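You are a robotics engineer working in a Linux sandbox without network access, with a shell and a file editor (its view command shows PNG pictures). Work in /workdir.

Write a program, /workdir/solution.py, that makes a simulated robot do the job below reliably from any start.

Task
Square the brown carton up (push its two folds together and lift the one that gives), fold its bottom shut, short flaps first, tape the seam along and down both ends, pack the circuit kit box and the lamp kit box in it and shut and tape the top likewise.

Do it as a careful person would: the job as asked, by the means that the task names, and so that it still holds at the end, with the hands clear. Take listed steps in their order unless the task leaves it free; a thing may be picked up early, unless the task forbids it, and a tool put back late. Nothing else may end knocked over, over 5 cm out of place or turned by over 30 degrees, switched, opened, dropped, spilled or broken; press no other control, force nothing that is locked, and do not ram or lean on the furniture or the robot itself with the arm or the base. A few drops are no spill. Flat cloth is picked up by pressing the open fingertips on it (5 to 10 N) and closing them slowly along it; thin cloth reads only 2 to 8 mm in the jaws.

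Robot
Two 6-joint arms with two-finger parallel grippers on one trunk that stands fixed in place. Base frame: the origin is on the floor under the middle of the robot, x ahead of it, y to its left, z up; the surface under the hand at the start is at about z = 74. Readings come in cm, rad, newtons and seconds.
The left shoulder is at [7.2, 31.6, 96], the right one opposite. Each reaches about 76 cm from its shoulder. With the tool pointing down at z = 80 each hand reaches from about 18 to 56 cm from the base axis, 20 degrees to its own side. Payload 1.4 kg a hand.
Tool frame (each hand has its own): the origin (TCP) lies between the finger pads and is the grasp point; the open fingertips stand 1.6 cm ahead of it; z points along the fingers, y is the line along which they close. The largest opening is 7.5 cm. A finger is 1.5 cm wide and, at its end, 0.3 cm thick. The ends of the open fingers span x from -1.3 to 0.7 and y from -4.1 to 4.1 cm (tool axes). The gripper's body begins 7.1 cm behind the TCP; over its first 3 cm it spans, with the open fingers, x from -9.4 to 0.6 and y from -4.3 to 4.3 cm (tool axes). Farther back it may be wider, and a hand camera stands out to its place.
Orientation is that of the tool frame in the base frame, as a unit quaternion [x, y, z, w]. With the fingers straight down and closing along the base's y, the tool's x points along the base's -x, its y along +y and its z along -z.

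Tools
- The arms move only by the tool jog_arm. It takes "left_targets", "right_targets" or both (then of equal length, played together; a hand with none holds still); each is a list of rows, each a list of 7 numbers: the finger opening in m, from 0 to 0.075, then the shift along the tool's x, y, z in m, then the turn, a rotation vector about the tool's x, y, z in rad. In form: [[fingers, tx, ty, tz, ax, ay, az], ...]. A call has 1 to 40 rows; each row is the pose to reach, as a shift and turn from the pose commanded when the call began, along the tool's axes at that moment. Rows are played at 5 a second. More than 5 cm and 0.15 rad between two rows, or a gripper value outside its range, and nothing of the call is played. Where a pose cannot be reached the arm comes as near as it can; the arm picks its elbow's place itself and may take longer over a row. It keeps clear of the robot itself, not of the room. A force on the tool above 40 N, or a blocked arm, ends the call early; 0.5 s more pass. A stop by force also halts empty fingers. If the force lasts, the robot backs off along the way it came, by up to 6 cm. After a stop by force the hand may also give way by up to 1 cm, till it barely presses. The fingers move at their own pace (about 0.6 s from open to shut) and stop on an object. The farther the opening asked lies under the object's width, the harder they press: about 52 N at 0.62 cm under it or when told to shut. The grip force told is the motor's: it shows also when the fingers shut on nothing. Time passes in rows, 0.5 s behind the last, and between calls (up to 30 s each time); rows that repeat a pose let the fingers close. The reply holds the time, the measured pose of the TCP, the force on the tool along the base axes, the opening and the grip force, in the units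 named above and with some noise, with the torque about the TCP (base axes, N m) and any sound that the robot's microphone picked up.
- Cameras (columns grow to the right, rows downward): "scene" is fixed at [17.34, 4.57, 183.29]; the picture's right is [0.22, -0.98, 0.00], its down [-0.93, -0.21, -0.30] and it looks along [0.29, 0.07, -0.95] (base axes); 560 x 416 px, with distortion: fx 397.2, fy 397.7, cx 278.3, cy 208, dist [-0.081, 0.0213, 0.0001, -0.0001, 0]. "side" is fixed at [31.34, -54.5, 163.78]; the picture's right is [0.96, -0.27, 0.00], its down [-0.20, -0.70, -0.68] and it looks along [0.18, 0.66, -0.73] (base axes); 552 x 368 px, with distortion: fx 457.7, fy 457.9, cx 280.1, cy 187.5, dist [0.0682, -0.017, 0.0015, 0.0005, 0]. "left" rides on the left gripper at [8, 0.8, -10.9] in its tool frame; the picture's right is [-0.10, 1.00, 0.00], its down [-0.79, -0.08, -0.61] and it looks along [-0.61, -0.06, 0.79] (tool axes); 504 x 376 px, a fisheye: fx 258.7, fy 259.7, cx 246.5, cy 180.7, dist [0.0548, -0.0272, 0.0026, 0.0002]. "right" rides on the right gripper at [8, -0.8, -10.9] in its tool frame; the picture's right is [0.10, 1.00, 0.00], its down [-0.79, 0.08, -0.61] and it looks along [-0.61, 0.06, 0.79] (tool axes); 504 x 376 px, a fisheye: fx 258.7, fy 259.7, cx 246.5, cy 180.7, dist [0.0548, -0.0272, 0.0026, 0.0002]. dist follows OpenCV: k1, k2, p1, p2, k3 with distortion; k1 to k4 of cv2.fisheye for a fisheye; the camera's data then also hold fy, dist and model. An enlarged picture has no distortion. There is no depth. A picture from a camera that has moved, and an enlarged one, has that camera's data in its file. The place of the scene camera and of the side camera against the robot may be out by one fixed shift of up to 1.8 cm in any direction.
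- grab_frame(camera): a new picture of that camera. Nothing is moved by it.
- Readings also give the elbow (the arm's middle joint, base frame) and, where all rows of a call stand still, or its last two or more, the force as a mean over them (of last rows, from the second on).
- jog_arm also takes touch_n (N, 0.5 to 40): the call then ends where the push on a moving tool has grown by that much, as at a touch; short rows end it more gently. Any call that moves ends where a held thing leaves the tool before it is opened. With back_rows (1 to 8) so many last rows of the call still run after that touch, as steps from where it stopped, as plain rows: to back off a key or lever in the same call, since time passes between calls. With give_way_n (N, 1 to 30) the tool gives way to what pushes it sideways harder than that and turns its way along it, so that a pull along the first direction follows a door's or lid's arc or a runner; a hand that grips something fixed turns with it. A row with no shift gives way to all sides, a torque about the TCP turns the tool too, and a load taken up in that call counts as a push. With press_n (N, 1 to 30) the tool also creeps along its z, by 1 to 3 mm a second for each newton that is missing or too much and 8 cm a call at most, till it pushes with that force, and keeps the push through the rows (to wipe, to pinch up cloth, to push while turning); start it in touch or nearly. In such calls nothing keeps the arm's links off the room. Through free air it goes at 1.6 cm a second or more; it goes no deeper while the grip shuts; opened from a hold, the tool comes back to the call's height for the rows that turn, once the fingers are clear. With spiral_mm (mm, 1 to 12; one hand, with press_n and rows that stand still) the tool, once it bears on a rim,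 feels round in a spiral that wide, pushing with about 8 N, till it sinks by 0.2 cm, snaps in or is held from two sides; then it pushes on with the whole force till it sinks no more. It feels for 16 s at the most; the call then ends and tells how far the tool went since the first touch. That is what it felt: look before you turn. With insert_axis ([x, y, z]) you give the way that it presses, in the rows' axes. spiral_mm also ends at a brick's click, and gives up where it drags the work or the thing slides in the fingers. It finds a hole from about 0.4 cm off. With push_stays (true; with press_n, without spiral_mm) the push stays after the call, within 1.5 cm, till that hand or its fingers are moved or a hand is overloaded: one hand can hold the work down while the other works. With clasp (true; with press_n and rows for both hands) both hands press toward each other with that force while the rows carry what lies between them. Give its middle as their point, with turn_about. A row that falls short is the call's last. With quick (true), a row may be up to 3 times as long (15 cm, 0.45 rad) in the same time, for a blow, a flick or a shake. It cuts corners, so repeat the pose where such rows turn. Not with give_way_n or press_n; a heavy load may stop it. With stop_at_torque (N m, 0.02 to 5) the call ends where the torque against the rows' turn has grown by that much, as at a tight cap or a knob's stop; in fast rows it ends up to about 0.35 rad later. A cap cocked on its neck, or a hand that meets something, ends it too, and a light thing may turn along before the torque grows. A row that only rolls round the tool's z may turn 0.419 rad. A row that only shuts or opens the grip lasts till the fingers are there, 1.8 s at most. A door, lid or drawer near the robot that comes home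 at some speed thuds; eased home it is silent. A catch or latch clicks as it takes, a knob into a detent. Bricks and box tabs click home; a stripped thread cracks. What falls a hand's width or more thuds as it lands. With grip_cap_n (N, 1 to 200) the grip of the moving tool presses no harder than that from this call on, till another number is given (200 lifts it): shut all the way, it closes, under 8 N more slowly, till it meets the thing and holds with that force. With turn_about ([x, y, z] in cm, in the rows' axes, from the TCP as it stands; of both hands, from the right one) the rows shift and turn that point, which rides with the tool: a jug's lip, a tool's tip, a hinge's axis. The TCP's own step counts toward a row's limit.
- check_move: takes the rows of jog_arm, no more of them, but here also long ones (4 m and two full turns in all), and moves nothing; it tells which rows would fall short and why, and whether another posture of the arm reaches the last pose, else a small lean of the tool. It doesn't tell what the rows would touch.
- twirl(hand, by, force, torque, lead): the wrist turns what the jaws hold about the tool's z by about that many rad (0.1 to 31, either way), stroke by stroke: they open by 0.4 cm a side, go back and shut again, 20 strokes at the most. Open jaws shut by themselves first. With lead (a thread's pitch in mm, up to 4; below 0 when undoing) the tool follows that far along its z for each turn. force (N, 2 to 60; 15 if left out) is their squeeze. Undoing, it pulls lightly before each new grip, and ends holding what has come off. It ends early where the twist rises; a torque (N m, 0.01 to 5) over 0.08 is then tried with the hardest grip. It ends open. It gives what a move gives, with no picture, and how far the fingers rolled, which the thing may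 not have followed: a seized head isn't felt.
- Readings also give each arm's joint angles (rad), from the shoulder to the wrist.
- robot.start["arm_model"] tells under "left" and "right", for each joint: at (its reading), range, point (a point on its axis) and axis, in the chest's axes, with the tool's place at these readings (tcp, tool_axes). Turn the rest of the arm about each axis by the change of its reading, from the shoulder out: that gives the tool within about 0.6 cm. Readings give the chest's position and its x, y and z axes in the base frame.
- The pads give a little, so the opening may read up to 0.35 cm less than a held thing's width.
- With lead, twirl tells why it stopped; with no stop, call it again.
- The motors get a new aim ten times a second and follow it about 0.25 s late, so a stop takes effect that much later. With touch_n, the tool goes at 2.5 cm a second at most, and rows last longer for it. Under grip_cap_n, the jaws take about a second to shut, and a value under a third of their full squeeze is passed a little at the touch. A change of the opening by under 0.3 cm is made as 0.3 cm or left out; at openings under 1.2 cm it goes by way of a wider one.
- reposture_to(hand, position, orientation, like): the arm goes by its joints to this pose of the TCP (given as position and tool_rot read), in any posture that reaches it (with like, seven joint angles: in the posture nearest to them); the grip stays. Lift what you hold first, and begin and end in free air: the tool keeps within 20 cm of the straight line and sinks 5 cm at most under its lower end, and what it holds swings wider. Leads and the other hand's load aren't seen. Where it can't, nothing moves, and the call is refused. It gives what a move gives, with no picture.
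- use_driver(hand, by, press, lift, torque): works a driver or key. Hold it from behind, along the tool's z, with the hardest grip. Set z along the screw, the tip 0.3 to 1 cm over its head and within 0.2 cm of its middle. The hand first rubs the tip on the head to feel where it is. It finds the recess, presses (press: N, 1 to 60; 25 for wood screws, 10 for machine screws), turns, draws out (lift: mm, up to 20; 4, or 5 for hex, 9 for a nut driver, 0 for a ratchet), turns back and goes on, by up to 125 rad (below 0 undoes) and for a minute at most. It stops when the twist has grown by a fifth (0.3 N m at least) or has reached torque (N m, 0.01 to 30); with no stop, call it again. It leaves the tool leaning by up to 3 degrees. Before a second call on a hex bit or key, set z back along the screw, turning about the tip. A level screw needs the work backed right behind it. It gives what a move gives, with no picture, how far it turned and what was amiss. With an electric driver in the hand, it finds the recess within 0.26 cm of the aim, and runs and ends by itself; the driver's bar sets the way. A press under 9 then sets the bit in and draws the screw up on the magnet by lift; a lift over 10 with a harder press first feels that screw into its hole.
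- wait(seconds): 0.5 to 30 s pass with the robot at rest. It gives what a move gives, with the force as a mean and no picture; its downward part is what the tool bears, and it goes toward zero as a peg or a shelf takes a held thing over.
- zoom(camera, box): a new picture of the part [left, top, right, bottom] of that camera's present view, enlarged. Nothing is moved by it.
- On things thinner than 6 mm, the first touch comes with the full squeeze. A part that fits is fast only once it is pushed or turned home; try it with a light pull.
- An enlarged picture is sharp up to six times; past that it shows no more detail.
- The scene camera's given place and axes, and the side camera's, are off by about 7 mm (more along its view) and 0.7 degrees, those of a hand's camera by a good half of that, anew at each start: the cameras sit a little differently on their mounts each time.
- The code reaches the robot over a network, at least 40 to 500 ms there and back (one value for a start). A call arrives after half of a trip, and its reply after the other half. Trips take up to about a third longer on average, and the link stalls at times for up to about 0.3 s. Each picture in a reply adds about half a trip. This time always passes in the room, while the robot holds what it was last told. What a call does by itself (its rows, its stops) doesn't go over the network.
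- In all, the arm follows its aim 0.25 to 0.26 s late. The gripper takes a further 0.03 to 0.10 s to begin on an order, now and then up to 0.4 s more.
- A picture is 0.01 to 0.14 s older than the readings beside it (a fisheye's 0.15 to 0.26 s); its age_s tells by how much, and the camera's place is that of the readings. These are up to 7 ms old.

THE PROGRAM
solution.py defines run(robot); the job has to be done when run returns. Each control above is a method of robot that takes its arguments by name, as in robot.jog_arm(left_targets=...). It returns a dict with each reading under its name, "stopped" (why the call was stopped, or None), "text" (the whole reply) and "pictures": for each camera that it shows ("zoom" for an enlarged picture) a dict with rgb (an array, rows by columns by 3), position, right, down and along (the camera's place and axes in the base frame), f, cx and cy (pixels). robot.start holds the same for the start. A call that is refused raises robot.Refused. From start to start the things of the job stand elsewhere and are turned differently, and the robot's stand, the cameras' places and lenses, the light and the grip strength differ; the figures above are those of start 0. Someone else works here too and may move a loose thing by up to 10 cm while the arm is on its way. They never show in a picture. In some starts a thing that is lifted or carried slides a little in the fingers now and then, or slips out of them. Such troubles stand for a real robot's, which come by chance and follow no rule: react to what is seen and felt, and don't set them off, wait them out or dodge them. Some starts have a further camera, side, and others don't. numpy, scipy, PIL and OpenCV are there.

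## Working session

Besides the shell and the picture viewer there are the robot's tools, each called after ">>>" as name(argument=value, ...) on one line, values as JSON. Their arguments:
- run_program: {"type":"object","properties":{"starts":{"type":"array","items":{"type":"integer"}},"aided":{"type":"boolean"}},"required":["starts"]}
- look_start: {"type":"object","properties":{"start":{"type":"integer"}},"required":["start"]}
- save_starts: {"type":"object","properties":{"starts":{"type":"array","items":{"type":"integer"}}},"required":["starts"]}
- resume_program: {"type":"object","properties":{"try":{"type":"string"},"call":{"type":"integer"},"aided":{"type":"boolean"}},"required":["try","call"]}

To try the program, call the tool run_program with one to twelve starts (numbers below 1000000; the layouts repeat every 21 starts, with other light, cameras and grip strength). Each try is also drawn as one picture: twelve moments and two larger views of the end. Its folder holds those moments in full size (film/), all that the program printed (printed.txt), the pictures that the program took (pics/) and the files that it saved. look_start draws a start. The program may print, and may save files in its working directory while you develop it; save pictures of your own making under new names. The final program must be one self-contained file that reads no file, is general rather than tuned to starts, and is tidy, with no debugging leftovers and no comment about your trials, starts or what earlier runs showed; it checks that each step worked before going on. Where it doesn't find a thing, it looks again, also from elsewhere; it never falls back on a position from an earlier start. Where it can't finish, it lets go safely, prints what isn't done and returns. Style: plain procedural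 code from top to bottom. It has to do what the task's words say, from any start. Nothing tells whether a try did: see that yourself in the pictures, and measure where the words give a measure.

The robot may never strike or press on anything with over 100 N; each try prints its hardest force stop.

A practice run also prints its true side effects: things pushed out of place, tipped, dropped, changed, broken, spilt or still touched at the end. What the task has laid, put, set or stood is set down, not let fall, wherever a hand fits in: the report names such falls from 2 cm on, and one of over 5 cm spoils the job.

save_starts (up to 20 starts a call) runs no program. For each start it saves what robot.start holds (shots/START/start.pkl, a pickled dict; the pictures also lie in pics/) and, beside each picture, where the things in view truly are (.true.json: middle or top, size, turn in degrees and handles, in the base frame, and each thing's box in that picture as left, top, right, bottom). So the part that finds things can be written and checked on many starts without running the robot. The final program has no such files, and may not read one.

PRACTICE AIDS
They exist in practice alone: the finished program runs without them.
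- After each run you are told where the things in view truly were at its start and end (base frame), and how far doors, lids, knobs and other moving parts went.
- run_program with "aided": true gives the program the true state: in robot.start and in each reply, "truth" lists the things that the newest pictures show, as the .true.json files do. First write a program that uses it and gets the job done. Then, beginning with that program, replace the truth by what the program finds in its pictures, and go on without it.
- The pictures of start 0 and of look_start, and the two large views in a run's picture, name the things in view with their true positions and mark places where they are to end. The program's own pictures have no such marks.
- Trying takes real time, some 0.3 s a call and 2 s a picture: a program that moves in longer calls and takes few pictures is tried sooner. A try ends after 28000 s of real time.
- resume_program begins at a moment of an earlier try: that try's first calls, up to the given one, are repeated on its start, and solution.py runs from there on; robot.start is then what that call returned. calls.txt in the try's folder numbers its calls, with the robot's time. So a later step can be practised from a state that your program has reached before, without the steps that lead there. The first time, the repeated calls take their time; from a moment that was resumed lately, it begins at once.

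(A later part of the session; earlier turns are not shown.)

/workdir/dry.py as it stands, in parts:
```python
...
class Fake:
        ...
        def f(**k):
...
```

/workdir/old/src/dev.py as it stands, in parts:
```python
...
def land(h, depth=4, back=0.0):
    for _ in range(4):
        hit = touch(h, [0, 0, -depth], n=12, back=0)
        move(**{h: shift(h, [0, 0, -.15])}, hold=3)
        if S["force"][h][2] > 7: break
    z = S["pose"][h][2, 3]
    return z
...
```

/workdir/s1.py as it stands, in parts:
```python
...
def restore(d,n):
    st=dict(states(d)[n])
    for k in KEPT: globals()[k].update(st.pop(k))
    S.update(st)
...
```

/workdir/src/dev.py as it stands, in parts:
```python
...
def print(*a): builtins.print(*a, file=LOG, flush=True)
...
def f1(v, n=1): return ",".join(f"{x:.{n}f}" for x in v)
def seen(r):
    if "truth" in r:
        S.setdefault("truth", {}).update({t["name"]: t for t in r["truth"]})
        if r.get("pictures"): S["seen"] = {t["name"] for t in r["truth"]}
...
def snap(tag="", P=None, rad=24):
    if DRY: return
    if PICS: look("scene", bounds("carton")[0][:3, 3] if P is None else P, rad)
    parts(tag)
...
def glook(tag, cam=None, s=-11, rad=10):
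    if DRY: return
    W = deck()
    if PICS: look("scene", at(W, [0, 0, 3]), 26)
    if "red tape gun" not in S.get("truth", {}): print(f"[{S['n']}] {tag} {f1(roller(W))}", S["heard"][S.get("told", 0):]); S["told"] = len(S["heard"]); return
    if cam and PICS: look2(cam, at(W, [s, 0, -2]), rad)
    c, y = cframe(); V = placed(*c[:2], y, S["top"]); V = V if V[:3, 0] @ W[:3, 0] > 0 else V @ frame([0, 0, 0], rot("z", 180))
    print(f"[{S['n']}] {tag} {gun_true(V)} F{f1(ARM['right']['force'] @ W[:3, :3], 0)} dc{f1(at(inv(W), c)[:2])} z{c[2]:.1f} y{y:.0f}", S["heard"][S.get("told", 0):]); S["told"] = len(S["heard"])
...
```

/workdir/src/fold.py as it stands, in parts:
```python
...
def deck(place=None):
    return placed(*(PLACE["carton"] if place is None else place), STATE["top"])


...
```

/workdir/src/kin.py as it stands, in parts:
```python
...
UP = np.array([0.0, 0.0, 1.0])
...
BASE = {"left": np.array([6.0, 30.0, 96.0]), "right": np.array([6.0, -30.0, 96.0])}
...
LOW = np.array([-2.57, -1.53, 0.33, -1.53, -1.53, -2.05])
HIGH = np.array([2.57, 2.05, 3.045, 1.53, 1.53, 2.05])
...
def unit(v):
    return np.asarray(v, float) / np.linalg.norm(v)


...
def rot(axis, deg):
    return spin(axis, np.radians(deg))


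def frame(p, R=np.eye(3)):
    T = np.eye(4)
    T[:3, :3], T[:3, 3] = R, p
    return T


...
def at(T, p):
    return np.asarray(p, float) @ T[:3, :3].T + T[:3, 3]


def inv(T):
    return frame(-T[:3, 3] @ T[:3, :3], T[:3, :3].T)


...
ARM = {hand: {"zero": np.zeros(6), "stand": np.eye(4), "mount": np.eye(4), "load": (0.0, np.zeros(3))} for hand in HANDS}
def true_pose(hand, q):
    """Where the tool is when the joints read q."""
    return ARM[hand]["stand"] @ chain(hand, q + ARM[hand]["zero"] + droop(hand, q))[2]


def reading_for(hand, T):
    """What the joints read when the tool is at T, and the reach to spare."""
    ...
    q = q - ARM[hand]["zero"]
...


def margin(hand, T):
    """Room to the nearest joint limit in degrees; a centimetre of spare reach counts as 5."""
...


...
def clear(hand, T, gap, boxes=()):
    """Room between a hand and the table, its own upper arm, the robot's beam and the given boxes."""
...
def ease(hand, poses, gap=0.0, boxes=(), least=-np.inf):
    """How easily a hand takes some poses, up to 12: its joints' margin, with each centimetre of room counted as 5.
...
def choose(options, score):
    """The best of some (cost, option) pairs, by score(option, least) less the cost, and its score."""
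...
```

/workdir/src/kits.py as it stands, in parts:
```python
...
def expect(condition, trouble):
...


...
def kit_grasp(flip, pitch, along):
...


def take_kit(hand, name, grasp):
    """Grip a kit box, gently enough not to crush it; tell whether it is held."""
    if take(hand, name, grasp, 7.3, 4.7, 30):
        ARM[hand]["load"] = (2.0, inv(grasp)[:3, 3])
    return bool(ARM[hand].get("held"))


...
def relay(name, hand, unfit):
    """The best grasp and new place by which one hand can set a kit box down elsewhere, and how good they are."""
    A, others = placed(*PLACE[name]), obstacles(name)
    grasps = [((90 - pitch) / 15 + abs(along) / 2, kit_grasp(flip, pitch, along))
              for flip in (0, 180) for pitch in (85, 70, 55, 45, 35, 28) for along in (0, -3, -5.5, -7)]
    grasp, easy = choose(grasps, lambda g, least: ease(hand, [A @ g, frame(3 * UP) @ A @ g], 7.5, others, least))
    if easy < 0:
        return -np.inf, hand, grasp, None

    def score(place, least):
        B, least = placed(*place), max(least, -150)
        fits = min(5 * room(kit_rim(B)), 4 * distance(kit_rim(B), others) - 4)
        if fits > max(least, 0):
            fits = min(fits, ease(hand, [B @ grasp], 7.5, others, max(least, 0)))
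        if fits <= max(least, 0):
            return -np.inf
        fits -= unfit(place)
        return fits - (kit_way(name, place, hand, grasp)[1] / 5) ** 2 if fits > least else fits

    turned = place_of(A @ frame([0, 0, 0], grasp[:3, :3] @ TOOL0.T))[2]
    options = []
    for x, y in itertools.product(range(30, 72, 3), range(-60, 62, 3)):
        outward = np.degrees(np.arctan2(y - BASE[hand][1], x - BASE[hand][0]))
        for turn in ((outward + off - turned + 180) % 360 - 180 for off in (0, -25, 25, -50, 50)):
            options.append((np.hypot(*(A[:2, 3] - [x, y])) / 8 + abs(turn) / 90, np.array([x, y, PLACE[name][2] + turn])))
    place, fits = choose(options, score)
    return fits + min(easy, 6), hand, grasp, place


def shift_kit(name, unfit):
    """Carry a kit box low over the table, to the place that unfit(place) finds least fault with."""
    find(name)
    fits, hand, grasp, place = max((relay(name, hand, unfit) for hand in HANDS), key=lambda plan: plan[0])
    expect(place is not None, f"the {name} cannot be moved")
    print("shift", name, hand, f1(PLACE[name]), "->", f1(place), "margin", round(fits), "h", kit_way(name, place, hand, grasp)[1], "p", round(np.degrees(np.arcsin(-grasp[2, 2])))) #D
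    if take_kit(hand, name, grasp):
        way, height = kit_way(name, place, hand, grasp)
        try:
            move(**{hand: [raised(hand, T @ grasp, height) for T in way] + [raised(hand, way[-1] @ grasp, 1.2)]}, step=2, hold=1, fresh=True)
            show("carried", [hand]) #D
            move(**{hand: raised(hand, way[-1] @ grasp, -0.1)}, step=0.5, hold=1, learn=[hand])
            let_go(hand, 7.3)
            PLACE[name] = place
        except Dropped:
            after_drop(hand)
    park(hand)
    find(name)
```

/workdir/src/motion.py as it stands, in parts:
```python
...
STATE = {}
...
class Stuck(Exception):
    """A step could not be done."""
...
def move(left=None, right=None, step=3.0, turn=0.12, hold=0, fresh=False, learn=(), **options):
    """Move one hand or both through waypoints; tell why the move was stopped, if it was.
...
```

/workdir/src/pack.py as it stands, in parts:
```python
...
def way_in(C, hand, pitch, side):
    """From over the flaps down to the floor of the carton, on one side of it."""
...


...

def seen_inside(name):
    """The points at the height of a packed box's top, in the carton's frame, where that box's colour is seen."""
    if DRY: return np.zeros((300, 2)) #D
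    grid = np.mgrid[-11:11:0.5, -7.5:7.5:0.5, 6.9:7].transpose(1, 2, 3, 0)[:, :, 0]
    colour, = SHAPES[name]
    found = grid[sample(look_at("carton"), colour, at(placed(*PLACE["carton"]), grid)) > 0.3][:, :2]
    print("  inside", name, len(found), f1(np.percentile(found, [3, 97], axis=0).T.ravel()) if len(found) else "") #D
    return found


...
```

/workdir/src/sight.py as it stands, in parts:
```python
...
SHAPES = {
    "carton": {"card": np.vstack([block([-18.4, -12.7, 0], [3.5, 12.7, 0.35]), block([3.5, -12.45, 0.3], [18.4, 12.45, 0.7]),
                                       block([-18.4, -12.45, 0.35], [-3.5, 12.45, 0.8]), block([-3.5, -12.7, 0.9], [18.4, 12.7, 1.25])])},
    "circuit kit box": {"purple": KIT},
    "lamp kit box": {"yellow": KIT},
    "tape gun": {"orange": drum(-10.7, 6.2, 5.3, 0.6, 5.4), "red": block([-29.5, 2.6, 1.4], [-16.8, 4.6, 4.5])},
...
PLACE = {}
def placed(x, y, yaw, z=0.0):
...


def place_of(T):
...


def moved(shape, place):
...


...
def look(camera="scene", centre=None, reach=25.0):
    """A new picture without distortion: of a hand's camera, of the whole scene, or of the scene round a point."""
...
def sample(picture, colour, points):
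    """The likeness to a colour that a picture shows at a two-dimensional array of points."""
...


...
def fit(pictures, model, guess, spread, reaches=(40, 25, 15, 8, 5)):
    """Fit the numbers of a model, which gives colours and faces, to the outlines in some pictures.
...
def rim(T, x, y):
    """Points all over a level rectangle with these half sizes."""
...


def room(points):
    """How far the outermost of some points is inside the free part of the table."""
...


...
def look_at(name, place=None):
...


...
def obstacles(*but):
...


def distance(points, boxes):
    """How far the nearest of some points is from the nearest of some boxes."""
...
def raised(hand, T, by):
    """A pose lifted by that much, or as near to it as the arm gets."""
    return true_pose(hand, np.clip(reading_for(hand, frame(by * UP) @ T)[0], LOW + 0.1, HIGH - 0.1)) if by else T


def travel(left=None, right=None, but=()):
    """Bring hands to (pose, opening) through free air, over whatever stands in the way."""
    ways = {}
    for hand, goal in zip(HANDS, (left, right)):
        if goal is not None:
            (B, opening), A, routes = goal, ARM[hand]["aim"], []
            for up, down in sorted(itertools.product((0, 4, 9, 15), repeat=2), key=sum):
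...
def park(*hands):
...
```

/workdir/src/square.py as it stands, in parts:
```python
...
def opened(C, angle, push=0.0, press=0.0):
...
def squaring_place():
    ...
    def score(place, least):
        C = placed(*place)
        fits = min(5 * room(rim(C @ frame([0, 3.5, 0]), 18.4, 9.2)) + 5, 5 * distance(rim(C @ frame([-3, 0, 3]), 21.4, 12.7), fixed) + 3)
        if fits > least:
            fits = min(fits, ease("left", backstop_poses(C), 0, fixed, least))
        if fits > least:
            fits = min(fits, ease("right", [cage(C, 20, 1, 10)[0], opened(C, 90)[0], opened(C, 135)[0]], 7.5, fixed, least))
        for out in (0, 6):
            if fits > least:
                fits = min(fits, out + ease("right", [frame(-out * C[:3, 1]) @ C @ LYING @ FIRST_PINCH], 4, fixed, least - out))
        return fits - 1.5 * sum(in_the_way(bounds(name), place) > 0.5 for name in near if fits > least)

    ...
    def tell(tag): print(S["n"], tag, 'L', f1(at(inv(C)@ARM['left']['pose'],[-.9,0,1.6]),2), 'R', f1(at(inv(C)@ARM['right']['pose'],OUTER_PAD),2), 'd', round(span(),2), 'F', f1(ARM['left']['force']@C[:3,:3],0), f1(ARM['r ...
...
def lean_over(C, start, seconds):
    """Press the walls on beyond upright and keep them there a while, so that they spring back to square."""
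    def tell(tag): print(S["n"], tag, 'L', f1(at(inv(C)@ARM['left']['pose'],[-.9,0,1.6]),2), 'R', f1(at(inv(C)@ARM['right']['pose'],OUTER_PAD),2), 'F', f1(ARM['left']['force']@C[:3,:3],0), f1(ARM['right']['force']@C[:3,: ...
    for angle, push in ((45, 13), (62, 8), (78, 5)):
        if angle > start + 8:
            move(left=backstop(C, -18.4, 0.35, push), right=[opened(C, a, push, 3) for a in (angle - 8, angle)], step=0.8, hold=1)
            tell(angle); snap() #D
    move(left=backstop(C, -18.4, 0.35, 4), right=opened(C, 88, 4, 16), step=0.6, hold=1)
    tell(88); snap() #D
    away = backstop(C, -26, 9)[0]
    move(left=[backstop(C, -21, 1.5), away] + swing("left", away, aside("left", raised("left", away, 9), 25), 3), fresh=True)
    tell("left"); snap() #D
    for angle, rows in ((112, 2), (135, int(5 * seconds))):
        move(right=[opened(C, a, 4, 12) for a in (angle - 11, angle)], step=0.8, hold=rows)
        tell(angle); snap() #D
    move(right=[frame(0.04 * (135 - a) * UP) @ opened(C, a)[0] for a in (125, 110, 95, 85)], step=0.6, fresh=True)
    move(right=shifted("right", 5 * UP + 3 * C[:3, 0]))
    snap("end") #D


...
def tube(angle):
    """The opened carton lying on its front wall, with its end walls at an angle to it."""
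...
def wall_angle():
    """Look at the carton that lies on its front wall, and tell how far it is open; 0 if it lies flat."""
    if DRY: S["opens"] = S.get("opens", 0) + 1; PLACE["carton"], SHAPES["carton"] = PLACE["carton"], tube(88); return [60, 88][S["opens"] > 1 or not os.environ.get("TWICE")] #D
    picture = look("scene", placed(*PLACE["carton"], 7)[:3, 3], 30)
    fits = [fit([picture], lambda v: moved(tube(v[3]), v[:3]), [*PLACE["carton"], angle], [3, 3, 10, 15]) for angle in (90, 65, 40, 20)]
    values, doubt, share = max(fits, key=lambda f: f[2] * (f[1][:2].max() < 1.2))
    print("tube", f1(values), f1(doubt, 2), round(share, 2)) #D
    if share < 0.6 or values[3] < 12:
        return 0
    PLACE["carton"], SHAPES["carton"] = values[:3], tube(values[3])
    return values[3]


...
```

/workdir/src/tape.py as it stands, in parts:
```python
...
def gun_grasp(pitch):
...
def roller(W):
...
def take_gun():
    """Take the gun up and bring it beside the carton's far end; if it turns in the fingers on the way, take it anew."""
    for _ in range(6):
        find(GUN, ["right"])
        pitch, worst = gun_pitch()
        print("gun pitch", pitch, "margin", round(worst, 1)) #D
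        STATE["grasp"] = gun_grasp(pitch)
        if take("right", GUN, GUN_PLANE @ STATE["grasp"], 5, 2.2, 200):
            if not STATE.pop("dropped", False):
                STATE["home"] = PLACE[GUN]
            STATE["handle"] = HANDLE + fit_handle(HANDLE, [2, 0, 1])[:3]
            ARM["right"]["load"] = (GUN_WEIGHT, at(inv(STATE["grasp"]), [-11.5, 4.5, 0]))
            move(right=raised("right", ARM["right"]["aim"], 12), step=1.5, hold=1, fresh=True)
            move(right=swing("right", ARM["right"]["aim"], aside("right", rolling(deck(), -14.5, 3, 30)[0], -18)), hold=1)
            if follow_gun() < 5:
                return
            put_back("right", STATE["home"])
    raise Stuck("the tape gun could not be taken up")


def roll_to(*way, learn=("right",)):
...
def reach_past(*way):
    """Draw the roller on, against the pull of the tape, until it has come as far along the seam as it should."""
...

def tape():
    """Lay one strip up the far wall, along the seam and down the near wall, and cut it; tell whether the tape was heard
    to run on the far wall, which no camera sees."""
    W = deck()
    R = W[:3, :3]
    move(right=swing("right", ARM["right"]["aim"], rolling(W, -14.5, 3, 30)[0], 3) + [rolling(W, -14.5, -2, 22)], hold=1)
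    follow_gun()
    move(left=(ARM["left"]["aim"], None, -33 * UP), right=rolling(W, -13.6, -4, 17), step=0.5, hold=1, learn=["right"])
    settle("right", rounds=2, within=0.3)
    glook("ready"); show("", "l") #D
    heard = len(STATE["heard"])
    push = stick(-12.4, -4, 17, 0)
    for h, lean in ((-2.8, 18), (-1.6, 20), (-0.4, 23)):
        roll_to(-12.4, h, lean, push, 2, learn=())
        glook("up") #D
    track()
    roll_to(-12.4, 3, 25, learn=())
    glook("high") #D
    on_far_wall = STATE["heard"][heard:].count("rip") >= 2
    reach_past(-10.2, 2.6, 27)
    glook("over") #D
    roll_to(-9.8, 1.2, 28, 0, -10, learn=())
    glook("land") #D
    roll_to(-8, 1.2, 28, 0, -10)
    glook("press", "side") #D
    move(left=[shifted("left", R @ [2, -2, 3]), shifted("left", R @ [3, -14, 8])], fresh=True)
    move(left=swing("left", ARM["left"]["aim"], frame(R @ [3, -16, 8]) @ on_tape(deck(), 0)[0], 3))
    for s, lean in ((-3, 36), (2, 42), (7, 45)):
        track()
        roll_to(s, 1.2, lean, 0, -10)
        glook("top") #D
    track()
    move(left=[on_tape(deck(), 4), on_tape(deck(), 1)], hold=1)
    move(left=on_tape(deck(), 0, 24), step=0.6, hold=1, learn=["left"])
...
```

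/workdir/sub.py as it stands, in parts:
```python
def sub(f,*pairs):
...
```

```bash
cd /workdir && sed -n 14,229p src/kin.py | grep -v '^$' | sed -n '1,22p;88,175p'
```

```text
TABLE = 74.0
BASE = {"left": np.array([6.0, 30.0, 96.0]), "right": np.array([6.0, -30.0, 96.0])}
WRIST = np.array([-4.4, 0.0, -16.63])
TOOL0 = np.array([[0.0, 0, 1], [0, 1, 0], [-1, 0, 0]])
LOW = np.array([-2.57, -1.53, 0.33, -1.53, -1.53, -2.05])
HIGH = np.array([2.57, 2.05, 3.045, 1.53, 1.53, 2.05])
STIFF = np.array([250.0, 350.0, 350.0, 17.0, 15.0, 15.0])
FLEX = np.radians([0.0, 0.04, 0.035, 0.3, 0.2, 2.5])
# ---------------------------------------------------------------- geometry
def unit(v):
    return np.asarray(v, float) / np.linalg.norm(v)
def cross(a, b):
    return np.array([a[1] * b[2] - a[2] * b[1], a[2] * b[0] - a[0] * b[2], a[0] * b[1] - a[1] * b[0]])
def spin(axis, rad):
    c, s = np.cos(rad), np.sin(rad)
    return np.array([[[1, 0, 0], [0, c, -s], [0, s, c]], [[c, 0, s], [0, 1, 0], [-s, 0, c]], [[c, -s, 0], [s, c, 0], [0, 0, 1]]]["xyz".index(axis)])
def rot(axis, deg):
    return spin(axis, np.radians(deg))
def frame(p, R=np.eye(3)):
    T = np.eye(4)
    T[:3, :3], T[:3, 3] = R, p
    return T
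    return ARM[hand]["stand"] @ chain(hand, q + ARM[hand]["zero"] + droop(hand, q))[2]
def reading_for(hand, T):
    """What the joints read when the tool is at T, and the reach to spare."""
    q, spare = joints(hand, inv(ARM[hand]["stand"]) @ T)
    q = q - ARM[hand]["zero"]
    return q - droop(hand, q), spare
def margin(hand, T):
    """Room to the nearest joint limit in degrees; a centimetre of spare reach counts as 5."""
    q, spare = joints(hand, inv(ARM[hand]["stand"]) @ T)
    q = q - ARM[hand]["zero"]
    return min(np.degrees(min((q - LOW).min(), (HIGH - q).min())), 5 * spare)
def swing(hand, A, B, n=8):
    """Poses from A to B with the joints turning evenly."""
    a, b = reading_for(hand, A)[0], reading_for(hand, B)[0]
    return [true_pose(hand, a + s * (b - a)) for s in np.linspace(0, 1, n + 1)[1:-1]] + [B]
def aside(hand, T, deg):
    """A pose swung about the arm's first joint."""
    return frame(BASE[hand], rot("z", deg)) @ frame(-BASE[hand]) @ T
def balls(hand, T, gap):
    """The hand, its camera and the forearm as rows of x, y, z and radius."""
    finger = [(-0.3, 1.0, 0.6), (-0.6, -0.5, 0.8), (-0.3, -2.5, 0.9), (-2.2, -2.5, 0.9), (-0.5, -5, 1.1), (-3, -5, 1.1),
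              (-5, -5.5, 1.1), (-8.3, -7.3, 1.1), (-4.4, -7.3, 1.1), (-0.5, -7.3, 1.1)]
    side = 0.8 if hand == "left" else -0.8
    B = [[x, s * (gap / 2 + r - 0.4), z, r] for s in (-1, 1) for x, z, r in finger]
    B += [[x, y, -8.8, 1.5] for x in (-8, -4.4, -0.8) for y in (-2.9, 0, 2.9)]
    B += [[-4.4, 0, z, 3.2] for z in (-12, -16, -19.5)]
    B = np.array(B + [[2, side, -11.3, 0.7], [5, side, -11.3, 0.7], [8.6, side, -11.4, 1.7]])
    B[:, :3] = at(T, B[:, :3])
    P, A, _ = chain(hand, joints(hand, T)[0])
    arm = [[*(P[4] + 6 * A[4]), 3.5], [*P[3], 4.0]] + [[*(P[3] + s * (P[2] - P[3])), 3.8] for s in (0.25, 0.5, 0.75, 1)]
    return np.vstack([B, arm])
def gap_to(B, box, half):
    """Distance from each ball to a box with that pose and those half sizes."""
    q = np.abs(at(inv(box), B[:, :3])) - half
    return np.linalg.norm(np.maximum(q, 0), axis=1) + np.minimum(q.max(1), 0) - B[:, 3]
def hand_gap(left, right, left_gap=0.0, right_gap=0.0):
    A, B = balls("left", left, left_gap), balls("right", right, right_gap)
    return (np.linalg.norm(A[:, None, :3] - B[None, :, :3], axis=2) - A[:, None, 3] - B[None, :, 3]).min()
BEAM = (frame([3, 0, 85]), np.array([13.5, 44, 4.5]))
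def clear(hand, T, gap, boxes=()):
    """Room between a hand and the table, its own upper arm, the robot's beam and the given boxes."""
    B = balls(hand, T, gap)
    behind = (B[:, :3] - T[:3, 3]) @ T[:3, 2] < -4
    shoulder, elbow = chain(hand, joints(hand, T)[0])[0][1:3]
    bone, rel = unit(elbow - shoulder), B[:35, :3] - shoulder
    own = np.linalg.norm(rel - np.outer(np.clip(rel @ bone, 0, 26), bone), axis=1) - B[:35, 3] - 4
    return min([(B[behind, 2] - B[behind, 3] - TABLE).min(), own.min()] + [gap_to(B, *box).min() for box in [BEAM, *boxes]])
def ease(hand, poses, gap=0.0, boxes=(), least=-np.inf):
    """How easily a hand takes some poses, up to 12: its joints' margin, with each centimetre of room counted as 5.
    The count is given up once it falls under the least that matters."""
    worst = 12.0
    for T in poses:
        worst = min(worst, margin(hand, T)) if worst > least else worst
    for T in poses:
        worst = min(worst, 5 * clear(hand, T, gap, boxes)) if worst > least else worst
    return worst
def choose(options, score):
    """The best of some (cost, option) pairs, by score(option, least) less the cost, and its score."""
    best = (-np.inf, None, -np.inf)
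    for cost, option in sorted(options, key=lambda pair: pair[0]):
        if 12 - cost <= best[0]:
            break
        value = score(option, best[0] + cost)
        if value - cost > best[0]:
            best = (value - cost, option, value)
    return best[1:]
```

```bash
cd /workdir && cat > /tmp/a.py <<'E'
exec(open('/workdir/s1.py').read())
restore('runs/096_start16',318)
for place in ((74,1.3,-58),(76,0.5,-58),(75.4,0.7,-62),(78.6,12.3,0),(80.5,12,0)):
    A=placed(*place); print(place)
    for pitch in (35,28,22,18):
        print('  ',pitch,[ (along,[round(margin('left',frame(z*UP)@A@kit_grasp(0,pitch,along))) for z in (0,1,3)], round(clear('left',A@kit_grasp(0,pitch,along),7.5),1)) for along in (-5.5,-7,-7.7)])
E
python3 /tmp/a.py
```

```text
(74, 1.3, -58)
   35 [(-5.5, [-12, -12, -13], np.float64(2.1)), (-7, [-7, -7, -8], np.float64(2.1)), (-7.7, [-5, -5, -5], np.float64(2.1))]
   28 [(-5.5, [-5, -5, -5], np.float64(1.2)), (-7, [1, 1, 1], np.float64(1.2)), (-7.7, [4, 4, 3], np.float64(1.2))]
   22 [(-5.5, [3, 3, 3], np.float64(0.5)), (-7, [8, 8, 8], np.float64(0.5)), (-7.7, [10, 10, 10], np.float64(0.5))]
   18 [(-5.5, [6, 6, 7], np.float64(0.0)), (-7, [11, 11, 12], np.float64(0.0)), (-7.7, [13, 14, 14], np.float64(0.0))]
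(76, 0.5, -58)
   35 [(-5.5, [-23, -23, -23], np.float64(2.1)), (-7, [-18, -18, -18], np.float64(2.1)), (-7.7, [-15, -15, -16], np.float64(2.1))]
   28 [(-5.5, [-14, -14, -14], np.float64(1.2)), (-7, [-9, -9, -9], np.float64(1.2)), (-7.7, [-7, -7, -7], np.float64(1.2))]
   22 [(-5.5, [-8, -8, -8], np.float64(0.5)), (-7, [-5, -5, -5], np.float64(0.5)), (-7.7, [-5, -5, -5], np.float64(0.5))]
   18 [(-5.5, [-5, -5, -5], np.float64(0.0)), (-7, [1, 1, 1], np.float64(0.0)), (-7.7, [3, 3, 3], np.float64(0.0))]
(75.4, 0.7, -62)
   35 [(-5.5, [-25, -25, -26], np.float64(2.1)), (-7, [-20, -20, -21], np.float64(2.1)), (-7.7, [-18, -18, -19], np.float64(2.1))]
   28 [(-5.5, [-17, -17, -17], np.float64(1.2)), (-7, [-12, -12, -13], np.float64(1.2)), (-7.7, [-10, -10, -10], np.float64(1.2))]
   22 [(-5.5, [-11, -10, -10], np.float64(0.5)), (-7, [-6, -6, -6], np.float64(0.5)), (-7.7, [-5, -5, -5], np.float64(0.5))]
   18 [(-5.5, [-7, -7, -7], np.float64(0.0)), (-7, [-5, -5, -5], np.float64(0.0)), (-7.7, [-5, -5, -5], np.float64(0.0))]
(78.6, 12.3, 0)
   35 [(-5.5, [3, 2, 2], np.float64(2.1)), (-7, [10, 10, 9], np.float64(2.1)), (-7.7, [13, 13, 13], np.float64(2.1))]
   28 [(-5.5, [12, 12, 12], np.float64(1.2)), (-7, [19, 19, 19], np.float64(1.2)), (-7.7, [23, 23, 23], np.float64(1.2))]
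   22 [(-5.5, [19, 19, 19], np.float64(0.5)), (-7, [26, 26, 27], np.float64(0.5)), (-7.7, [29, 30, 30], np.float64(0.5))]
   18 [(-5.5, [23, 23, 24], np.float64(0.0)), (-7, [30, 30, 31], np.float64(0.0)), (-7.7, [33, 34, 34], np.float64(0.0))]
(80.5, 12, 0)
   35 [(-5.5, [-7, -7, -7], np.float64(2.1)), (-7, [-1, -2, -5], np.float64(2.1)), (-7.7, [3, 3, 3], np.float64(2.1))]
   28 [(-5.5, [3, 3, 3], np.float64(1.2)), (-7, [10, 10, 10], np.float64(1.2)), (-7.7, [13, 13, 13], np.float64(1.2))]
   22 [(-5.5, [10, 10, 10], np.float64(0.5)), (-7, [17, 17, 17], np.float64(0.5)), (-7.7, [20, 20, 20], np.float64(0.5))]
   18 [(-5.5, [13, 14, 14], np.float64(0.0)), (-7, [20, 21, 21], np.float64(0.0)), (-7.7, [24, 24, 25], np.float64(0.0))]
```

```bash
cd /workdir && sed -n '/^def tool/,/^def true_pose/p' src/kin.py | grep -v '^$'; cat sub.py mk.sh all.sh
```

```text
def tool(heading, down, roll=0.0):
    """Fingers along a compass heading and pitched down; at roll 0 the jaws are level and the camera is underneath."""
    return rot("z", heading) @ rot("y", down) @ rot("x", roll) @ TOOL0
def tip(point, R, spot=(-0.3, 0.0, 1.6)):
    """The tool pose that puts a spot of the tool (the fingertips if none is named) at a point."""
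    return frame(np.asarray(point, float) - R @ spot, R)
# ---------------------------------------------------------------- arm model
def chain(hand, q):
    """Points on the six joint axes, the axes and the tool pose, for joint angles q."""
    R1 = spin("z", q[0])
    R2 = R1 @ spin("y", q[1])
    R3 = R2 @ spin("y", q[2] - np.pi / 2)
    R4 = R3 @ spin("y", q[3])
    R5 = R4 @ spin("z", q[4])
    R = R5 @ spin("x", q[5]) @ TOOL0
    shoulder = BASE[hand] + 2 * R1[:, 0]
    elbow = shoulder + 26.4 * R2[:, 2]
    cuff = elbow + R3 @ [24.5, 0, 6]
    wrist = cuff + 7.4 * R4[:, 0]
    points = np.array([BASE[hand], shoulder, elbow, cuff, wrist, wrist])
    axes = np.array([UP, R1[:, 1], R1[:, 1], R1[:, 1], R4[:, 2], R5[:, 0]])
    return points, axes, frame(wrist - R @ WRIST, R)
def joints(hand, T):
    """Joint angles for a tool pose, and the reach to spare."""
    w = at(T, WRIST) - BASE[hand]
    a1 = np.arctan2(w[1], w[0])
    M = spin("z", -a1) @ T[:3, :3] @ TOOL0.T
    a5 = np.arcsin(np.clip(M[1, 0], -1, 1))
    pitch = np.arctan2(-M[2, 0], M[0, 0])
    a6 = np.arctan2(-M[1, 2], M[1, 1])
    r = np.hypot(w[0], w[1]) - 2.0 - 7.4 * np.cos(pitch)
    h = w[2] + 7.4 * np.sin(pitch)
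    d = np.hypot(r, h)
    upper, fore = 26.4, np.hypot(24.5, 6.0)
    bend = np.arccos(np.clip((d * d - upper * upper - fore * fore) / (2 * upper * fore), -1, 1))
    a2 = np.arctan2(r, h) - np.arctan2(fore * np.sin(bend), upper + fore * np.cos(bend))
    a3 = bend + np.arctan2(6.0, 24.5)
    a4 = (pitch - (a2 + a3 - np.pi / 2) + np.pi) % (2 * np.pi) - np.pi
    return np.array([a1, a2, a3, a4, a5, a6]), upper + fore - d
def torques(points, axes, force, point):
    """Joint torques (N m) of a force (N) at a point."""
    return np.einsum("ij,ij->i", axes, np.cross(point - points, force)) / 100
def droop(hand, q):
    """How far the arm's own weight bends each joint behind its reading."""
    P, A, T = chain(hand, q)
    masses = [((P[1] + P[2]) / 2, 1.2), ((P[2] + P[3]) / 2, 1.0), ((P[3] + P[4]) / 2, 0.45), (P[4] + 3 * A[5], 0.4), (at(T, [-4, 0, -9]), 0.7)]
    return FLEX * sum(torques(P, A, -9.8 * kg * UP, p) * (np.arange(6) <= link + 1) for link, (p, kg) in enumerate(masses))
ARM = {hand: {"zero": np.zeros(6), "stand": np.eye(4), "mount": np.eye(4), "load": (0.0, np.zeros(3))} for hand in HANDS}
def true_pose(hand, q):
def sub(f,*pairs):
    f='/workdir/src/'+f; s=open(f).read()
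    for a,b in pairs:
        assert s.count(a)==1,(f,a,s.count(a)); s=s.replace(a,b)
    open(f,'w').write(s)
def swap(f,start,end,text):
    f='/workdir/src/'+f; s=open(f).read(); a=s.index(start); b=s.index(end,a+1) if end else len(s)
    open(f,'w').write(s[:a]+text+s[b:])
#!/bin/bash
python3 - "$@" <<'P'
import sys,pickle,base64,os,numpy as np
a=sys.argv[1:]; res=None
if len(a)>1:
    with open(a[1]+'/states.pkl','rb') as f:
        while True:
            try: st=pickle.load(f)
            except EOFError: break
            if st['n']==int(a[2]): res=base64.b64encode(pickle.dumps(st)).decode()
    assert res
src=''.join(open('src/'+f).read() for f in open('src/ORDER').read().split())+open(a[0]).read()
st=a[1].split('start')[-1] if len(a)>1 else None
side=pickle.load(open(f'shots/{st}/start.pkl','rb'))['pictures'].get('side') if st and os.path.exists(f'shots/{st}') else None
src+=f'\nSIDE0={side and {k:np.array(v).tolist() for k,v in side.items() if k!="rgb"}!r}'
src+=f'\nRESUME={res!r}\n_run=run\ndef run(robot):\n    try: _run(robot)\n    finally: record()\n'
compile(src,'solution.py','exec'); open('solution.py','w').write(src)
P
st=${2##*start}; [ -z "$NODRY" ] && timeout 300 python3 dry.py ${st:-${ST:-2}} 2>&1 | tail -${DN:-25}
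true
#!/bin/bash
export OMP_NUM_THREADS=1
one() { python3 dry.py $1 2>&1 | python3 -c "
import sys,re
o=[]
for l in sys.stdin:
    l=l.strip(); l=re.sub(r'\.\d+(?=[, ]|$)','',l) if not l.startswith('!!') else l
    l=re.sub(r'\[\(.*','',l).replace(' margin ',' m').replace(' kit box','').replace('square at','sq').replace('tape at','T').replace('fold at','F').replace('gun pitch','g').replace('dry ok, calls to','ok')
    o.append(l[:70])
print('== $1',' | '.join(o)[:${W:-900}])"; }
export -f one
printf '%s\n' ${@:-$(seq 0 20)} | xargs -P2 -I{} bash -c 'one {}'
```

```bash
cd /workdir && for d in runs/093_start5 runs/093_start15 runs/093_start19 runs/093_start3; do grep -E "land roller|tape r" $d/log.txt | cut -c1-95; done; python3 tapes.py 093 | head -24 | cut -c1-150
```

```text
[176] land roller true -9.2,0.0,1.2 l28 read -9.4,0.4,0.5 l27 F-3,2,7 dc0.0,0.3 z86.6 y-173 rip
  tape r 0.21,0.22,0.21,0.21,0.21,0.21,0.21,0.21,0.21,0.22,0.22 b 0.49,0.51,0.51,0.50,0.51,0.52
  tape r 0.24,0.23,0.21,0.22,0.23 b 0.68,0.67,0.66,0.68,0.61
[358] land roller true -8.7,-0.0,0.8 l27 read -8.9,0.7,0.1 l26 F-4,1,5 dc0.1,0.3 z79.2 y20 rip
  tape r 0.21,0.21,0.21,0.22,0.21,0.22,0.22,0.21,0.21,0.22,0.22 b 0.46,0.49,0.50,0.50,0.52,0.52
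  tape r 0.22,0.21,0.22,0.20,0.21 b 0.55,0.55,0.55,0.53,0.50
[177] land roller true -9.9,1.3,1.2 l29 read -9.8,0.6,0.6 l28 F-4,1,6 dc-0.0,0.2 z86.6 y-178 
  tape r 0.21,0.23,0.21,0.21,0.22,0.22,0.21,0.22,0.20,0.20,0.20 b 0.56,0.55,0.53,0.51,0.51,0.50
  tape r 0.23,0.23,0.22,0.21,0.21 b 0.67,0.64,0.61,0.60,0.59
[358] land roller true -8.9,1.3,0.9 l27 read -8.9,0.9,0.1 l26 F-5,2,4 dc-0.1,0.3 z79.2 y8 rip
  tape r 0.21,0.21,0.21,0.21,0.22,0.21,0.21,0.21,0.21,0.21,0.20 b 0.52,0.56,0.53,0.52,0.52,0.51
  tape r 0.22,0.22,0.22,0.21,0.21 b 0.57,0.54,0.54,0.52,0.53
[169] land roller true -9.9,0.2,1.2 l28 read -9.7,0.5,0.6 l27 F-4,2,6 dc-0.1,0.3 z86.6 y-175 
  tape r 0.22,0.22,0.22,0.22,0.22,0.22,0.22,0.21,0.20,0.20,0.19 b 0.57,0.56,0.57,0.53,0.51,0.48
  tape r 0.23,0.23,0.22,0.22,0.22 b 0.68,0.66,0.66,0.64,0.60
[351] land roller true -9.1,0.3,0.8 l27 read -9.0,1.1,0.3 l26 F-4,2,5 dc0.2,0.2 z79.2 y16 rip
  tape r 0.23,0.20,0.21,0.22,0.21,0.21,0.21,0.20,0.20,0.20,0.20 b 0.55,0.54,0.53,0.52,0.50,0.46
  tape r 0.21,0.22,0.22,0.21,0.21 b 0.56,0.55,0.52,0.51,0.53
[172] land roller true -10.5,0.7,1.2 l29 read -10.1,0.7,0.9 l28 F-4,0,7 dc0.1,0.1 z86.6 y-175 
  tape r 0.22,0.22,0.22,0.21,0.22,0.21,0.21,0.22,0.21,0.21,0.20 b 0.55,0.54,0.53,0.53,0.52,0.49
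  tape r 0.23,0.24,0.23,0.24,0.22 b 0.75,0.68,0.66,0.67,0.62
[353] land roller true -9.5,0.5,0.9 l28 read -9.2,0.9,0.4 l27 F-4,1,5 dc-0.1,0.3 z79.2 y15 rip
  tape r 0.22,0.21,0.21,0.21,0.22,0.22,0.21,0.21,0.21,0.21,0.21 b 0.52,0.53,0.53,0.52,0.51,0.50
  tape r 0.22,0.21,0.20,0.21,0.22 b 0.57,0.52,0.52,0.50,0.47
093_start1   182 h-4.2 y-0.1 4 7 9 11* u12.5/-2.9* u12.7/-1.5* u11.5/0.9* H O | y-0.3 -4 -7 -9 -11 -13* d-3.0* d-4.4* tS
093_start1   453 h-3.4 y-0.6 4 7* u12.5/-2.3 u12.4/-1.3* u7.8/1.0* H O | y-0.1 -4 -7* d-3.1* d-4.6* tS
093_start3   160 h-4.1 y0.6 4 7 9 11* u12.6/-2.5 u12.4/-1.5* u11.7/0.8* H O | y-0.9 -4 -7* d-3.5 d-4.7* tS
093_start3   343 h-3.8 y0.0 4 7* u12.5/-2.8 u12.6/-1.5* u11.9/0.3* H O | y-0.1 -4 -7* d-3.6* d-4.9* tS
093_start4   150 h-3.9 y0.0 4 7 9 11* u12.4/-2.5 u12.7/-1.3* u6.8/1.2* H O | y-0.2 -4 -7* d-3.2 d-4.5* tS
093_start4   341 h-3.5 y-0.8 4 7* u12.6/-2.2* u12.5/-1.2 u11.4/0.7* H O | y-0.2 -4 -7* d-3.9* d-5.2* tS
093_start5   166 h-3.4 y0.2 4 7* u12.5/-2.5 u12.6/-1.2* u9.3/1.2* H O | y-0.4 -4 -7* d-4.3** d-5.8 tS
093_start5   349 h-3.4 y-0.4 4* u12.5/-2.8 u12.6/-1.6* u11.8/0.3* H O | y-0.3 -4* d-3.2* d-5.3* S
093_start10  151 h-4.0 y0.6 4 7* u12.4/-2.7 u12.4/-1.4* u7.6/1.3* H O | y-0.1 -4 -7* d-3.3 d-5.1* tS
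093_start10  345 h-3.6 y-0.4 4* u12.6/-3.2* u12.4/-2.1* u12.7/-0.8 H* O | y-0.1 -4 -7* d-3.4 d-5.1* tS
093_start12  159 h-4.2 y0.2 4 7 9* u12.7/-2.4* u12.7/-1.0* u6.8/1.2* H O | y-0.0 -4 -7* d-3.4 d-5.2* tS
093_start12  358 h-3.7 y-0.2 4 7* u12.6/-2.7 u12.7/-1.3* u11.8/0.3* H O | y0.4 -4 -7* d-3.4 d-5.0* tS
093_start13  148 h-4.2 y0.1 4 7 9* u12.5/-3.0* u12.7/-1.8* u12.5/-0.7 H* O | y-0.9 -4 -7* d-3.5 d-4.8* tS
093_start13  328 h-3.9 y0.2 4 7* u12.6/-3.0* u12.7/-1.9* u11.9/0.1* H O | y-0.4 -4 -7* d-3.7 d-5.5* tS
093_start15  167 h-3.6 y0.5 4 7* u12.7/-2.4 u12.6/-1.2* u11.5/0.9* H O | y-1.1 -4 -7* d-3.8 d-5.5* tS
093_start15  348 h-3.4 y0.8 4 7* u12.7/-2.3 u12.5/-1.2* u8.2/1.0* H O | y0.0 -4 -7* d-3.5 d-5.0* tS
093_start17  154 h-3.9 y-1.2 4 7* u12.4/-2.7* u12.5/-1.6* u10.1/1.2* H O | y-1.8 -4 -7* d-3.5 d-5.0 tS
093_start17  225 h-3.7 y-0.6 4 7* u12.7/-2.8 u12.5/-1.5* u11.8/0.7* H O | y-0.7 -4* d-3.6 d-4.9* tS
093_start19  160 h-3.8 y-0.1 4* u12.6/-3.3* u12.6/-1.9* u12.5/-0.7 H* O | y-0.2 -4 -7* d-3.1 d-4.9* tS
093_start19  341 h-3.6 y-0.6 4 7* u12.7/-2.5 u12.7/-1.4* u11.7/0.4* H O | y0.1 -4 -7* d-3.3* d-4.7* tS
093_start20  175 h-3.7 y-0.1 4 7* u12.7/-2.3 u12.6/-1.0* u7.5/1.2* H O | y-0.3 -4 -7* d-3.5 d-5.4* tS
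093_start20  373 h-3.7 y0.1 4 7* u12.6/-3.0 u12.5/-1.6* u12.0/0.5* H O | y0.3 -4* d-3.6 d-5.4* S
```

```bash
cd /workdir && cp -r src old/src_096 && python3 - <<'E'
from sub import *
sub('tape.py',
('''    roll_to(-12.4, 3, 25, learn=())
    glook("high") #D
    on_far_wall = STATE["heard"][heard:].count("rip") >= 2
    reach_past(-10.2, 2.6, 27)
    glook("over") #D
    roll_to(-9.8, 1.2, 28, 0, -10, learn=())
    glook("land") #D
    roll_to(-8, 1.2, 28, 0, -10)
    glook("press", "side") #D
''','''    roll_to(-12.4, 3, 25, learn=())
    glook("high") #D
    on_far_wall = STATE["heard"][heard:].count("rip") >= 2
    land()
'''),
('''def tape():
''','''def land():
    """Take the roller over the far edge and set it on the flaps, so far in that it cannot catch on that edge."""
    for s in (-9.7, -9.1, -8.5):
        reach_past(s, 2.6, 27)
        glook("over") #D
        roll_to(s + 0.3, 1.2, 28, 0, -10, learn=())
        glook("land") #D
        if roller(deck())[0] > -10.3:
            roll_to(-8, 1.2, 28, 0, -10)
            glook("press", "side") #D
            if roller(deck())[0] > -9.9:
                return
        roll_to(-12, 3, 27, learn=())
    raise Stuck("the roller did not come over the edge")


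def tape():
'''),
('''        STATE["grasp"] = gun_grasp(pitch)
''','''        expect(worst > -8, "the tape gun lies out of reach")
        STATE["grasp"] = gun_grasp(pitch)
'''))
sub('sight.py',
('''    """A pose lifted by that much, or as near to it as the arm gets."""
    return true_pose(hand, np.clip(reading_for(hand, frame(by * UP) @ T)[0], LOW + 0.1, HIGH - 0.1)) if by else T
''','''    """A pose lifted by that much, or as near to it as the arm gets."""
    if not by:
        return T
    inward = unit((BASE[hand] - T[:3, 3]) * [1, 1, 0])
    for back in np.arange(0, 15, 0.5):
        q = reading_for(hand, frame(by * UP + back * inward) @ T)[0]
        if q[2] > LOW[2] + 0.1:
            break
    return true_pose(hand, np.clip(q, LOW + 0.1, HIGH - 0.1))
'''))
sub('square.py',
('''        fits = min(5 * room(rim(C @ frame([0, 3.5, 0]), 18.4, 9.2)) + 5, 5 * distance(rim(C @ frame([-3, 0, 3]), 21.4, 12.7), fixed) + 3)
''','''        fits = min(5 * room(rim(C @ frame([0, 3.5, 0]), 18.4, 9.2)) + 5, 5 * room(at(C, [[-19.5, -2, 0]])) - 7,
                   5 * distance(rim(C @ frame([-3, 0, 3]), 21.4, 12.7), fixed) + 3)
'''),
('''right=opened(C, 88, 4, 16), step=0.6, hold=1)''','''right=opened(C, 88, 4, 23), step=0.6, hold=1)'''),
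('''    for angle, rows in ((112, 2), (135, int(5 * seconds))):
        move(right=[opened(C, a, 4, 12) for a in (angle - 11, angle)], step=0.8, hold=rows)
        tell(angle); snap() #D
    move(right=[frame(0.04 * (135 - a) * UP) @ opened(C, a)[0] for a in (125, 110, 95, 85)], step=0.6, fresh=True)
''','''    for angle, rows in ((112, 2), (135, int(5 * seconds))):
        move(right=[opened(C, a, 4, 14 if a > 105 else 20) for a in (angle - 11, angle)], step=0.8, hold=rows)
        tell(angle); snap() #D
    move(right=[frame(0.04 * (135 - a) * UP) @ opened(C, a)[0] for a in (125, 110, 95, 85)], step=0.6, fresh=True)
'''),
('''    picture = look("scene", placed(*PLACE["carton"], 7)[:3, 3], 30)
    fits = [fit([picture], lambda v: moved(tube(v[3]), v[:3]), [*PLACE["carton"], angle], [3, 3, 10, 15]) for angle in (90, 65, 40, 20)]
    values, doubt, share = max(fits, key=lambda f: f[2] * (f[1][:2].max() < 1.2))
    print("tube", f1(values), f1(doubt, 2), round(share, 2)) #D
    if share < 0.6 or values[3] < 12:
        return 0
    PLACE["carton"], SHAPES["carton"] = values[:3], tube(values[3])
    return values[3]
''','''    for slid in (0, -6, -12, -18, 6):
        C = placed(*PLACE["carton"], 7) @ frame([slid, 0, 0])
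        picture = look("scene", C[:3, 3], 30)
        fits = [fit([picture], lambda v: moved(tube(v[3]), v[:3]), [*place_of(C), angle], [3, 3, 10, 15]) for angle in (90, 65, 40, 20)]
        values, doubt, share = max(fits, key=lambda f: f[2] * (f[1][:2].max() < 1.2))
        print("tube", f1(values), f1(doubt, 2), round(share, 2)) #D
        if share > 0.6 and values[3] > 12:
            PLACE["carton"], SHAPES["carton"] = values[:3], tube(values[3])
            return values[3]
    return 0
'''))
sub('kits.py',
('''def take_kit(hand, name, grasp):
''','''def askew(grasp, skew):
    """A grasp turned about the upright; the closing jaws turn the box into line with them."""
    return frame(grasp[:3, 3], rot("z", skew) @ grasp[:3, :3])


def take_kit(hand, name, grasp):
'''),
('''    """The best grasp and new place by which one hand can set a kit box down elsewhere, and how good they are."""
    A, others = placed(*PLACE[name]), obstacles(name)
    grasps = [((90 - pitch) / 15 + abs(along) / 2, kit_grasp(flip, pitch, along))
              for flip in (0, 180) for pitch in (85, 70, 55, 45, 35, 28) for along in (0, -3, -5.5, -7)]
    grasp, easy = choose(grasps, lambda g, least: ease(hand, [A @ g, frame(3 * UP) @ A @ g], 7.5, others, least))
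    if easy < 0:
        return -np.inf, hand, grasp, None
''','''    """The best grasp, skew and new place by which one hand can set a kit box down elsewhere, and how good they are."""
    A, others = placed(*PLACE[name]), obstacles(name)
    grasps = [((90 - pitch) / 15 + abs(along) / 2 + abs(skew) / 8, (kit_grasp(flip, pitch, along), skew))
              for flip in (0, 180) for pitch in (85, 70, 55, 45, 35, 28)
              for along, skew in ((0, 0), (-3, 0), (-5.5, 0), (-7, 0), (-6.5, -20), (-6.5, 20))]
    (grasp, skew), easy = choose(grasps, lambda g, least: ease(hand, [frame(z * UP) @ A @ askew(*g) for z in (0, 3)], 7.5, others, least))
    if easy < 0:
        return -np.inf, hand, grasp, skew, None
'''),
('''    return fits + min(easy, 6), hand, grasp, place
''','''    return fits + min(easy, 6), hand, grasp, skew, place
'''),
('''    fits, hand, grasp, place = max(''','''    fits, hand, grasp, skew, place = max('''),
('''"p", round(np.degrees(np.arcsin(-grasp[2, 2])))) #D
    if take_kit(hand, name, grasp):
''','''"p", round(np.degrees(np.arcsin(-grasp[2, 2]))), "skew", skew) #D
    if take_kit(hand, name, askew(grasp, skew)):
        ARM[hand]["held"]["grasp"] = grasp
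        PLACE[name] = place_of(placed(*PLACE[name]) @ askew(grasp, skew) @ inv(grasp))
'''))
sub('pack.py',
('''def seen_inside(name):
    """The points at the height of a packed box's top, in the carton's frame, where that box's colour is seen."""
    if DRY: return np.zeros((300, 2)) #D
    grid = np.mgrid[-11:11:0.5, -7.5:7.5:0.5, 6.9:7].transpose(1, 2, 3, 0)[:, :, 0]
    colour, = SHAPES[name]
    found = grid[sample(look_at("carton"), colour, at(placed(*PLACE["carton"]), grid)) > 0.3][:, :2]
    print("  inside", name, len(found), f1(np.percentile(found, [3, 97], axis=0).T.ravel()) if len(found) else "") #D
    return found
''','''def seen_inside(name, hand, pitch):
    """Look into the carton from afar and from a hand over it; gives the points at the height of a packed box's top,
    in the carton's frame, where that box's colour is seen."""
    C, (colour,) = placed(*PLACE["carton"]), SHAPES[name]
    grid = np.mgrid[-11:11:0.5, -7.5:7.5:0.5, 6.9:7].transpose(1, 2, 3, 0)[:, :, 0]
    pictures = [look_at("carton")]
    travel(**{hand: (way_in(C, hand, pitch, 1)[0], 0)})
    pictures.append(look(hand))
    park(hand)
    if DRY: return np.zeros((300, 2)) #D
    for p in pictures: found = grid[sample(p, colour, at(C, grid)) > 0.3][:, :2]; print("  inside", name, len(found), f1(np.percentile(found, [3, 97], axis=0).T.ravel()) if len(found) else "") #D
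    return grid[np.max([sample(picture, colour, at(C, grid)) for picture in pictures], axis=0) > 0.3][:, :2]
'''),
('seen_inside(name)\n','seen_inside(name, hand, pitch)\n'))
E
./mk.sh none.py; W=420 ./all.sh 14 16 18 8
```

```text
square at 46.2,-2.5,-104.0 -> 44.0,-2.0,-114.0 margin 12
drag ((-14, -3, 0), (14, 3, 0)) margin 12
fold at 47.0,4.8,-114.0 margin 12.0
tape at 41.3,-11.2,-176.0,60.0 margin 11.4
gun pitch 60 margin 9.1
fold at 38.0,-6.0,-95.0 margin 12.0
slide (-1, 60) margin 12
pack circuit kit box left 78 margin 12 [('l', 88, 5), ('l', 78, 12), ('l', 68, 12), ('r', 88, 12), ('r', 78, 12), ('r', 68, 12)]
carry 10 margin 12
pack lamp kit box left 78 margin 12 [('l', 88, 5), ('l', 78, 12), ('l', 68, 12), ('r', 88, 12), ('r', 78, 12), ('r', 68, 12)]
carry 10 margin 12
fold at 38.0,-6.0,-95.0 margin 12.0
tape at 41.6,-7.7,-164.0,48.0 margin 6.1
gun pitch 51 margin 4.3
dry ok, calls to 264
== 14 sq 49,-23,-114 -> 42,-18,-121 m6 | shift circuit left 65,0,-42 -> 69,3,-23 m15 h 2 p 45 skew 0 | drag ((-14, -9, 0), (0, 9, 0)) m12 | F 47,-12,-105 m12 | T 42,-16,-184,66 m10 | g 63 m9 | F 38,-10,-125 m2 | slide (-1, 60) m12 | pack circuit right 68 m-86  | shift circuit left 69,3,-23 -> 54,-9,-14 m16 h 2 p 35 skew 0 | pack circuit right 68 m8  | carry 10 m12 | pack lamp right 68 m-148  | shift lamp left 78,13,-180 ->
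== 16 sq 44,-23,-117 -> 44,-20,-121 m4 | shift circuit right 67,-8,-42 -> 69,-18,60 m16 h 2 p 35 skew 20 | drag ((-14, -9, 0), (8, 9, 0)) m12 | F 46,-18,-105 m6 | !! [44] right m-4.4 clear 17.4 [-11.  40.  44.  92.  45. -85.] | !! [45] right m-2.4 clear 16.1 [-11.  40.  40.  90.  45. -85.] | T 47,-18,-188,54 m6 | g 57 m10 | !! [102] left m-0.6 clear 15.8 [-37.  68.  18.  50. -23. -67.] | !! [122] left m-0.6 clear 15.8 [-37
== 18 sq 43,11,-123 -> 42,0,-121 m8 | drag ((-8, -9, 0), (8, 9, 0)) m12 | F 45,6,-121 m10 | T 39,-5,-168,54 m10 | g 60 m9 | F 38,-6,-95 m12 | slide (-1, 60) m12 | pack circuit left 78 m12  | carry 10 m12 | pack lamp left 78 m12  | carry 10 m12 | F 38,-6,-95 m12 | T 40,-5,-160,48 m6 | g 51 m4 | !! [232] left m37.7 clear -0.3 [-66.  25. 103.  24.  50. -56.] | ok 267
== 8 sq 54,12,-24 -> 46,6,-79 m8 | shift circuit left 43,34,-5 -> 36,48,56 m6 h 8 p 85 skew 0 | drag ((-14, 9, 0), (8, -9, 0)) m12 | F 40,12,-95 m12 | T 40,-4,-168,66 m8 | g 54 m10 | F 40,-4,-95 m12 | slide (-1, 60) m12 | pack lamp left 78 m12  | carry 10 m12 | pack circuit left 78 m12  | carry 10 m12 | F 40,-4,-95 m12 | T 41,-7,-164,48 m6 | g 51 m4 | ok 279
```

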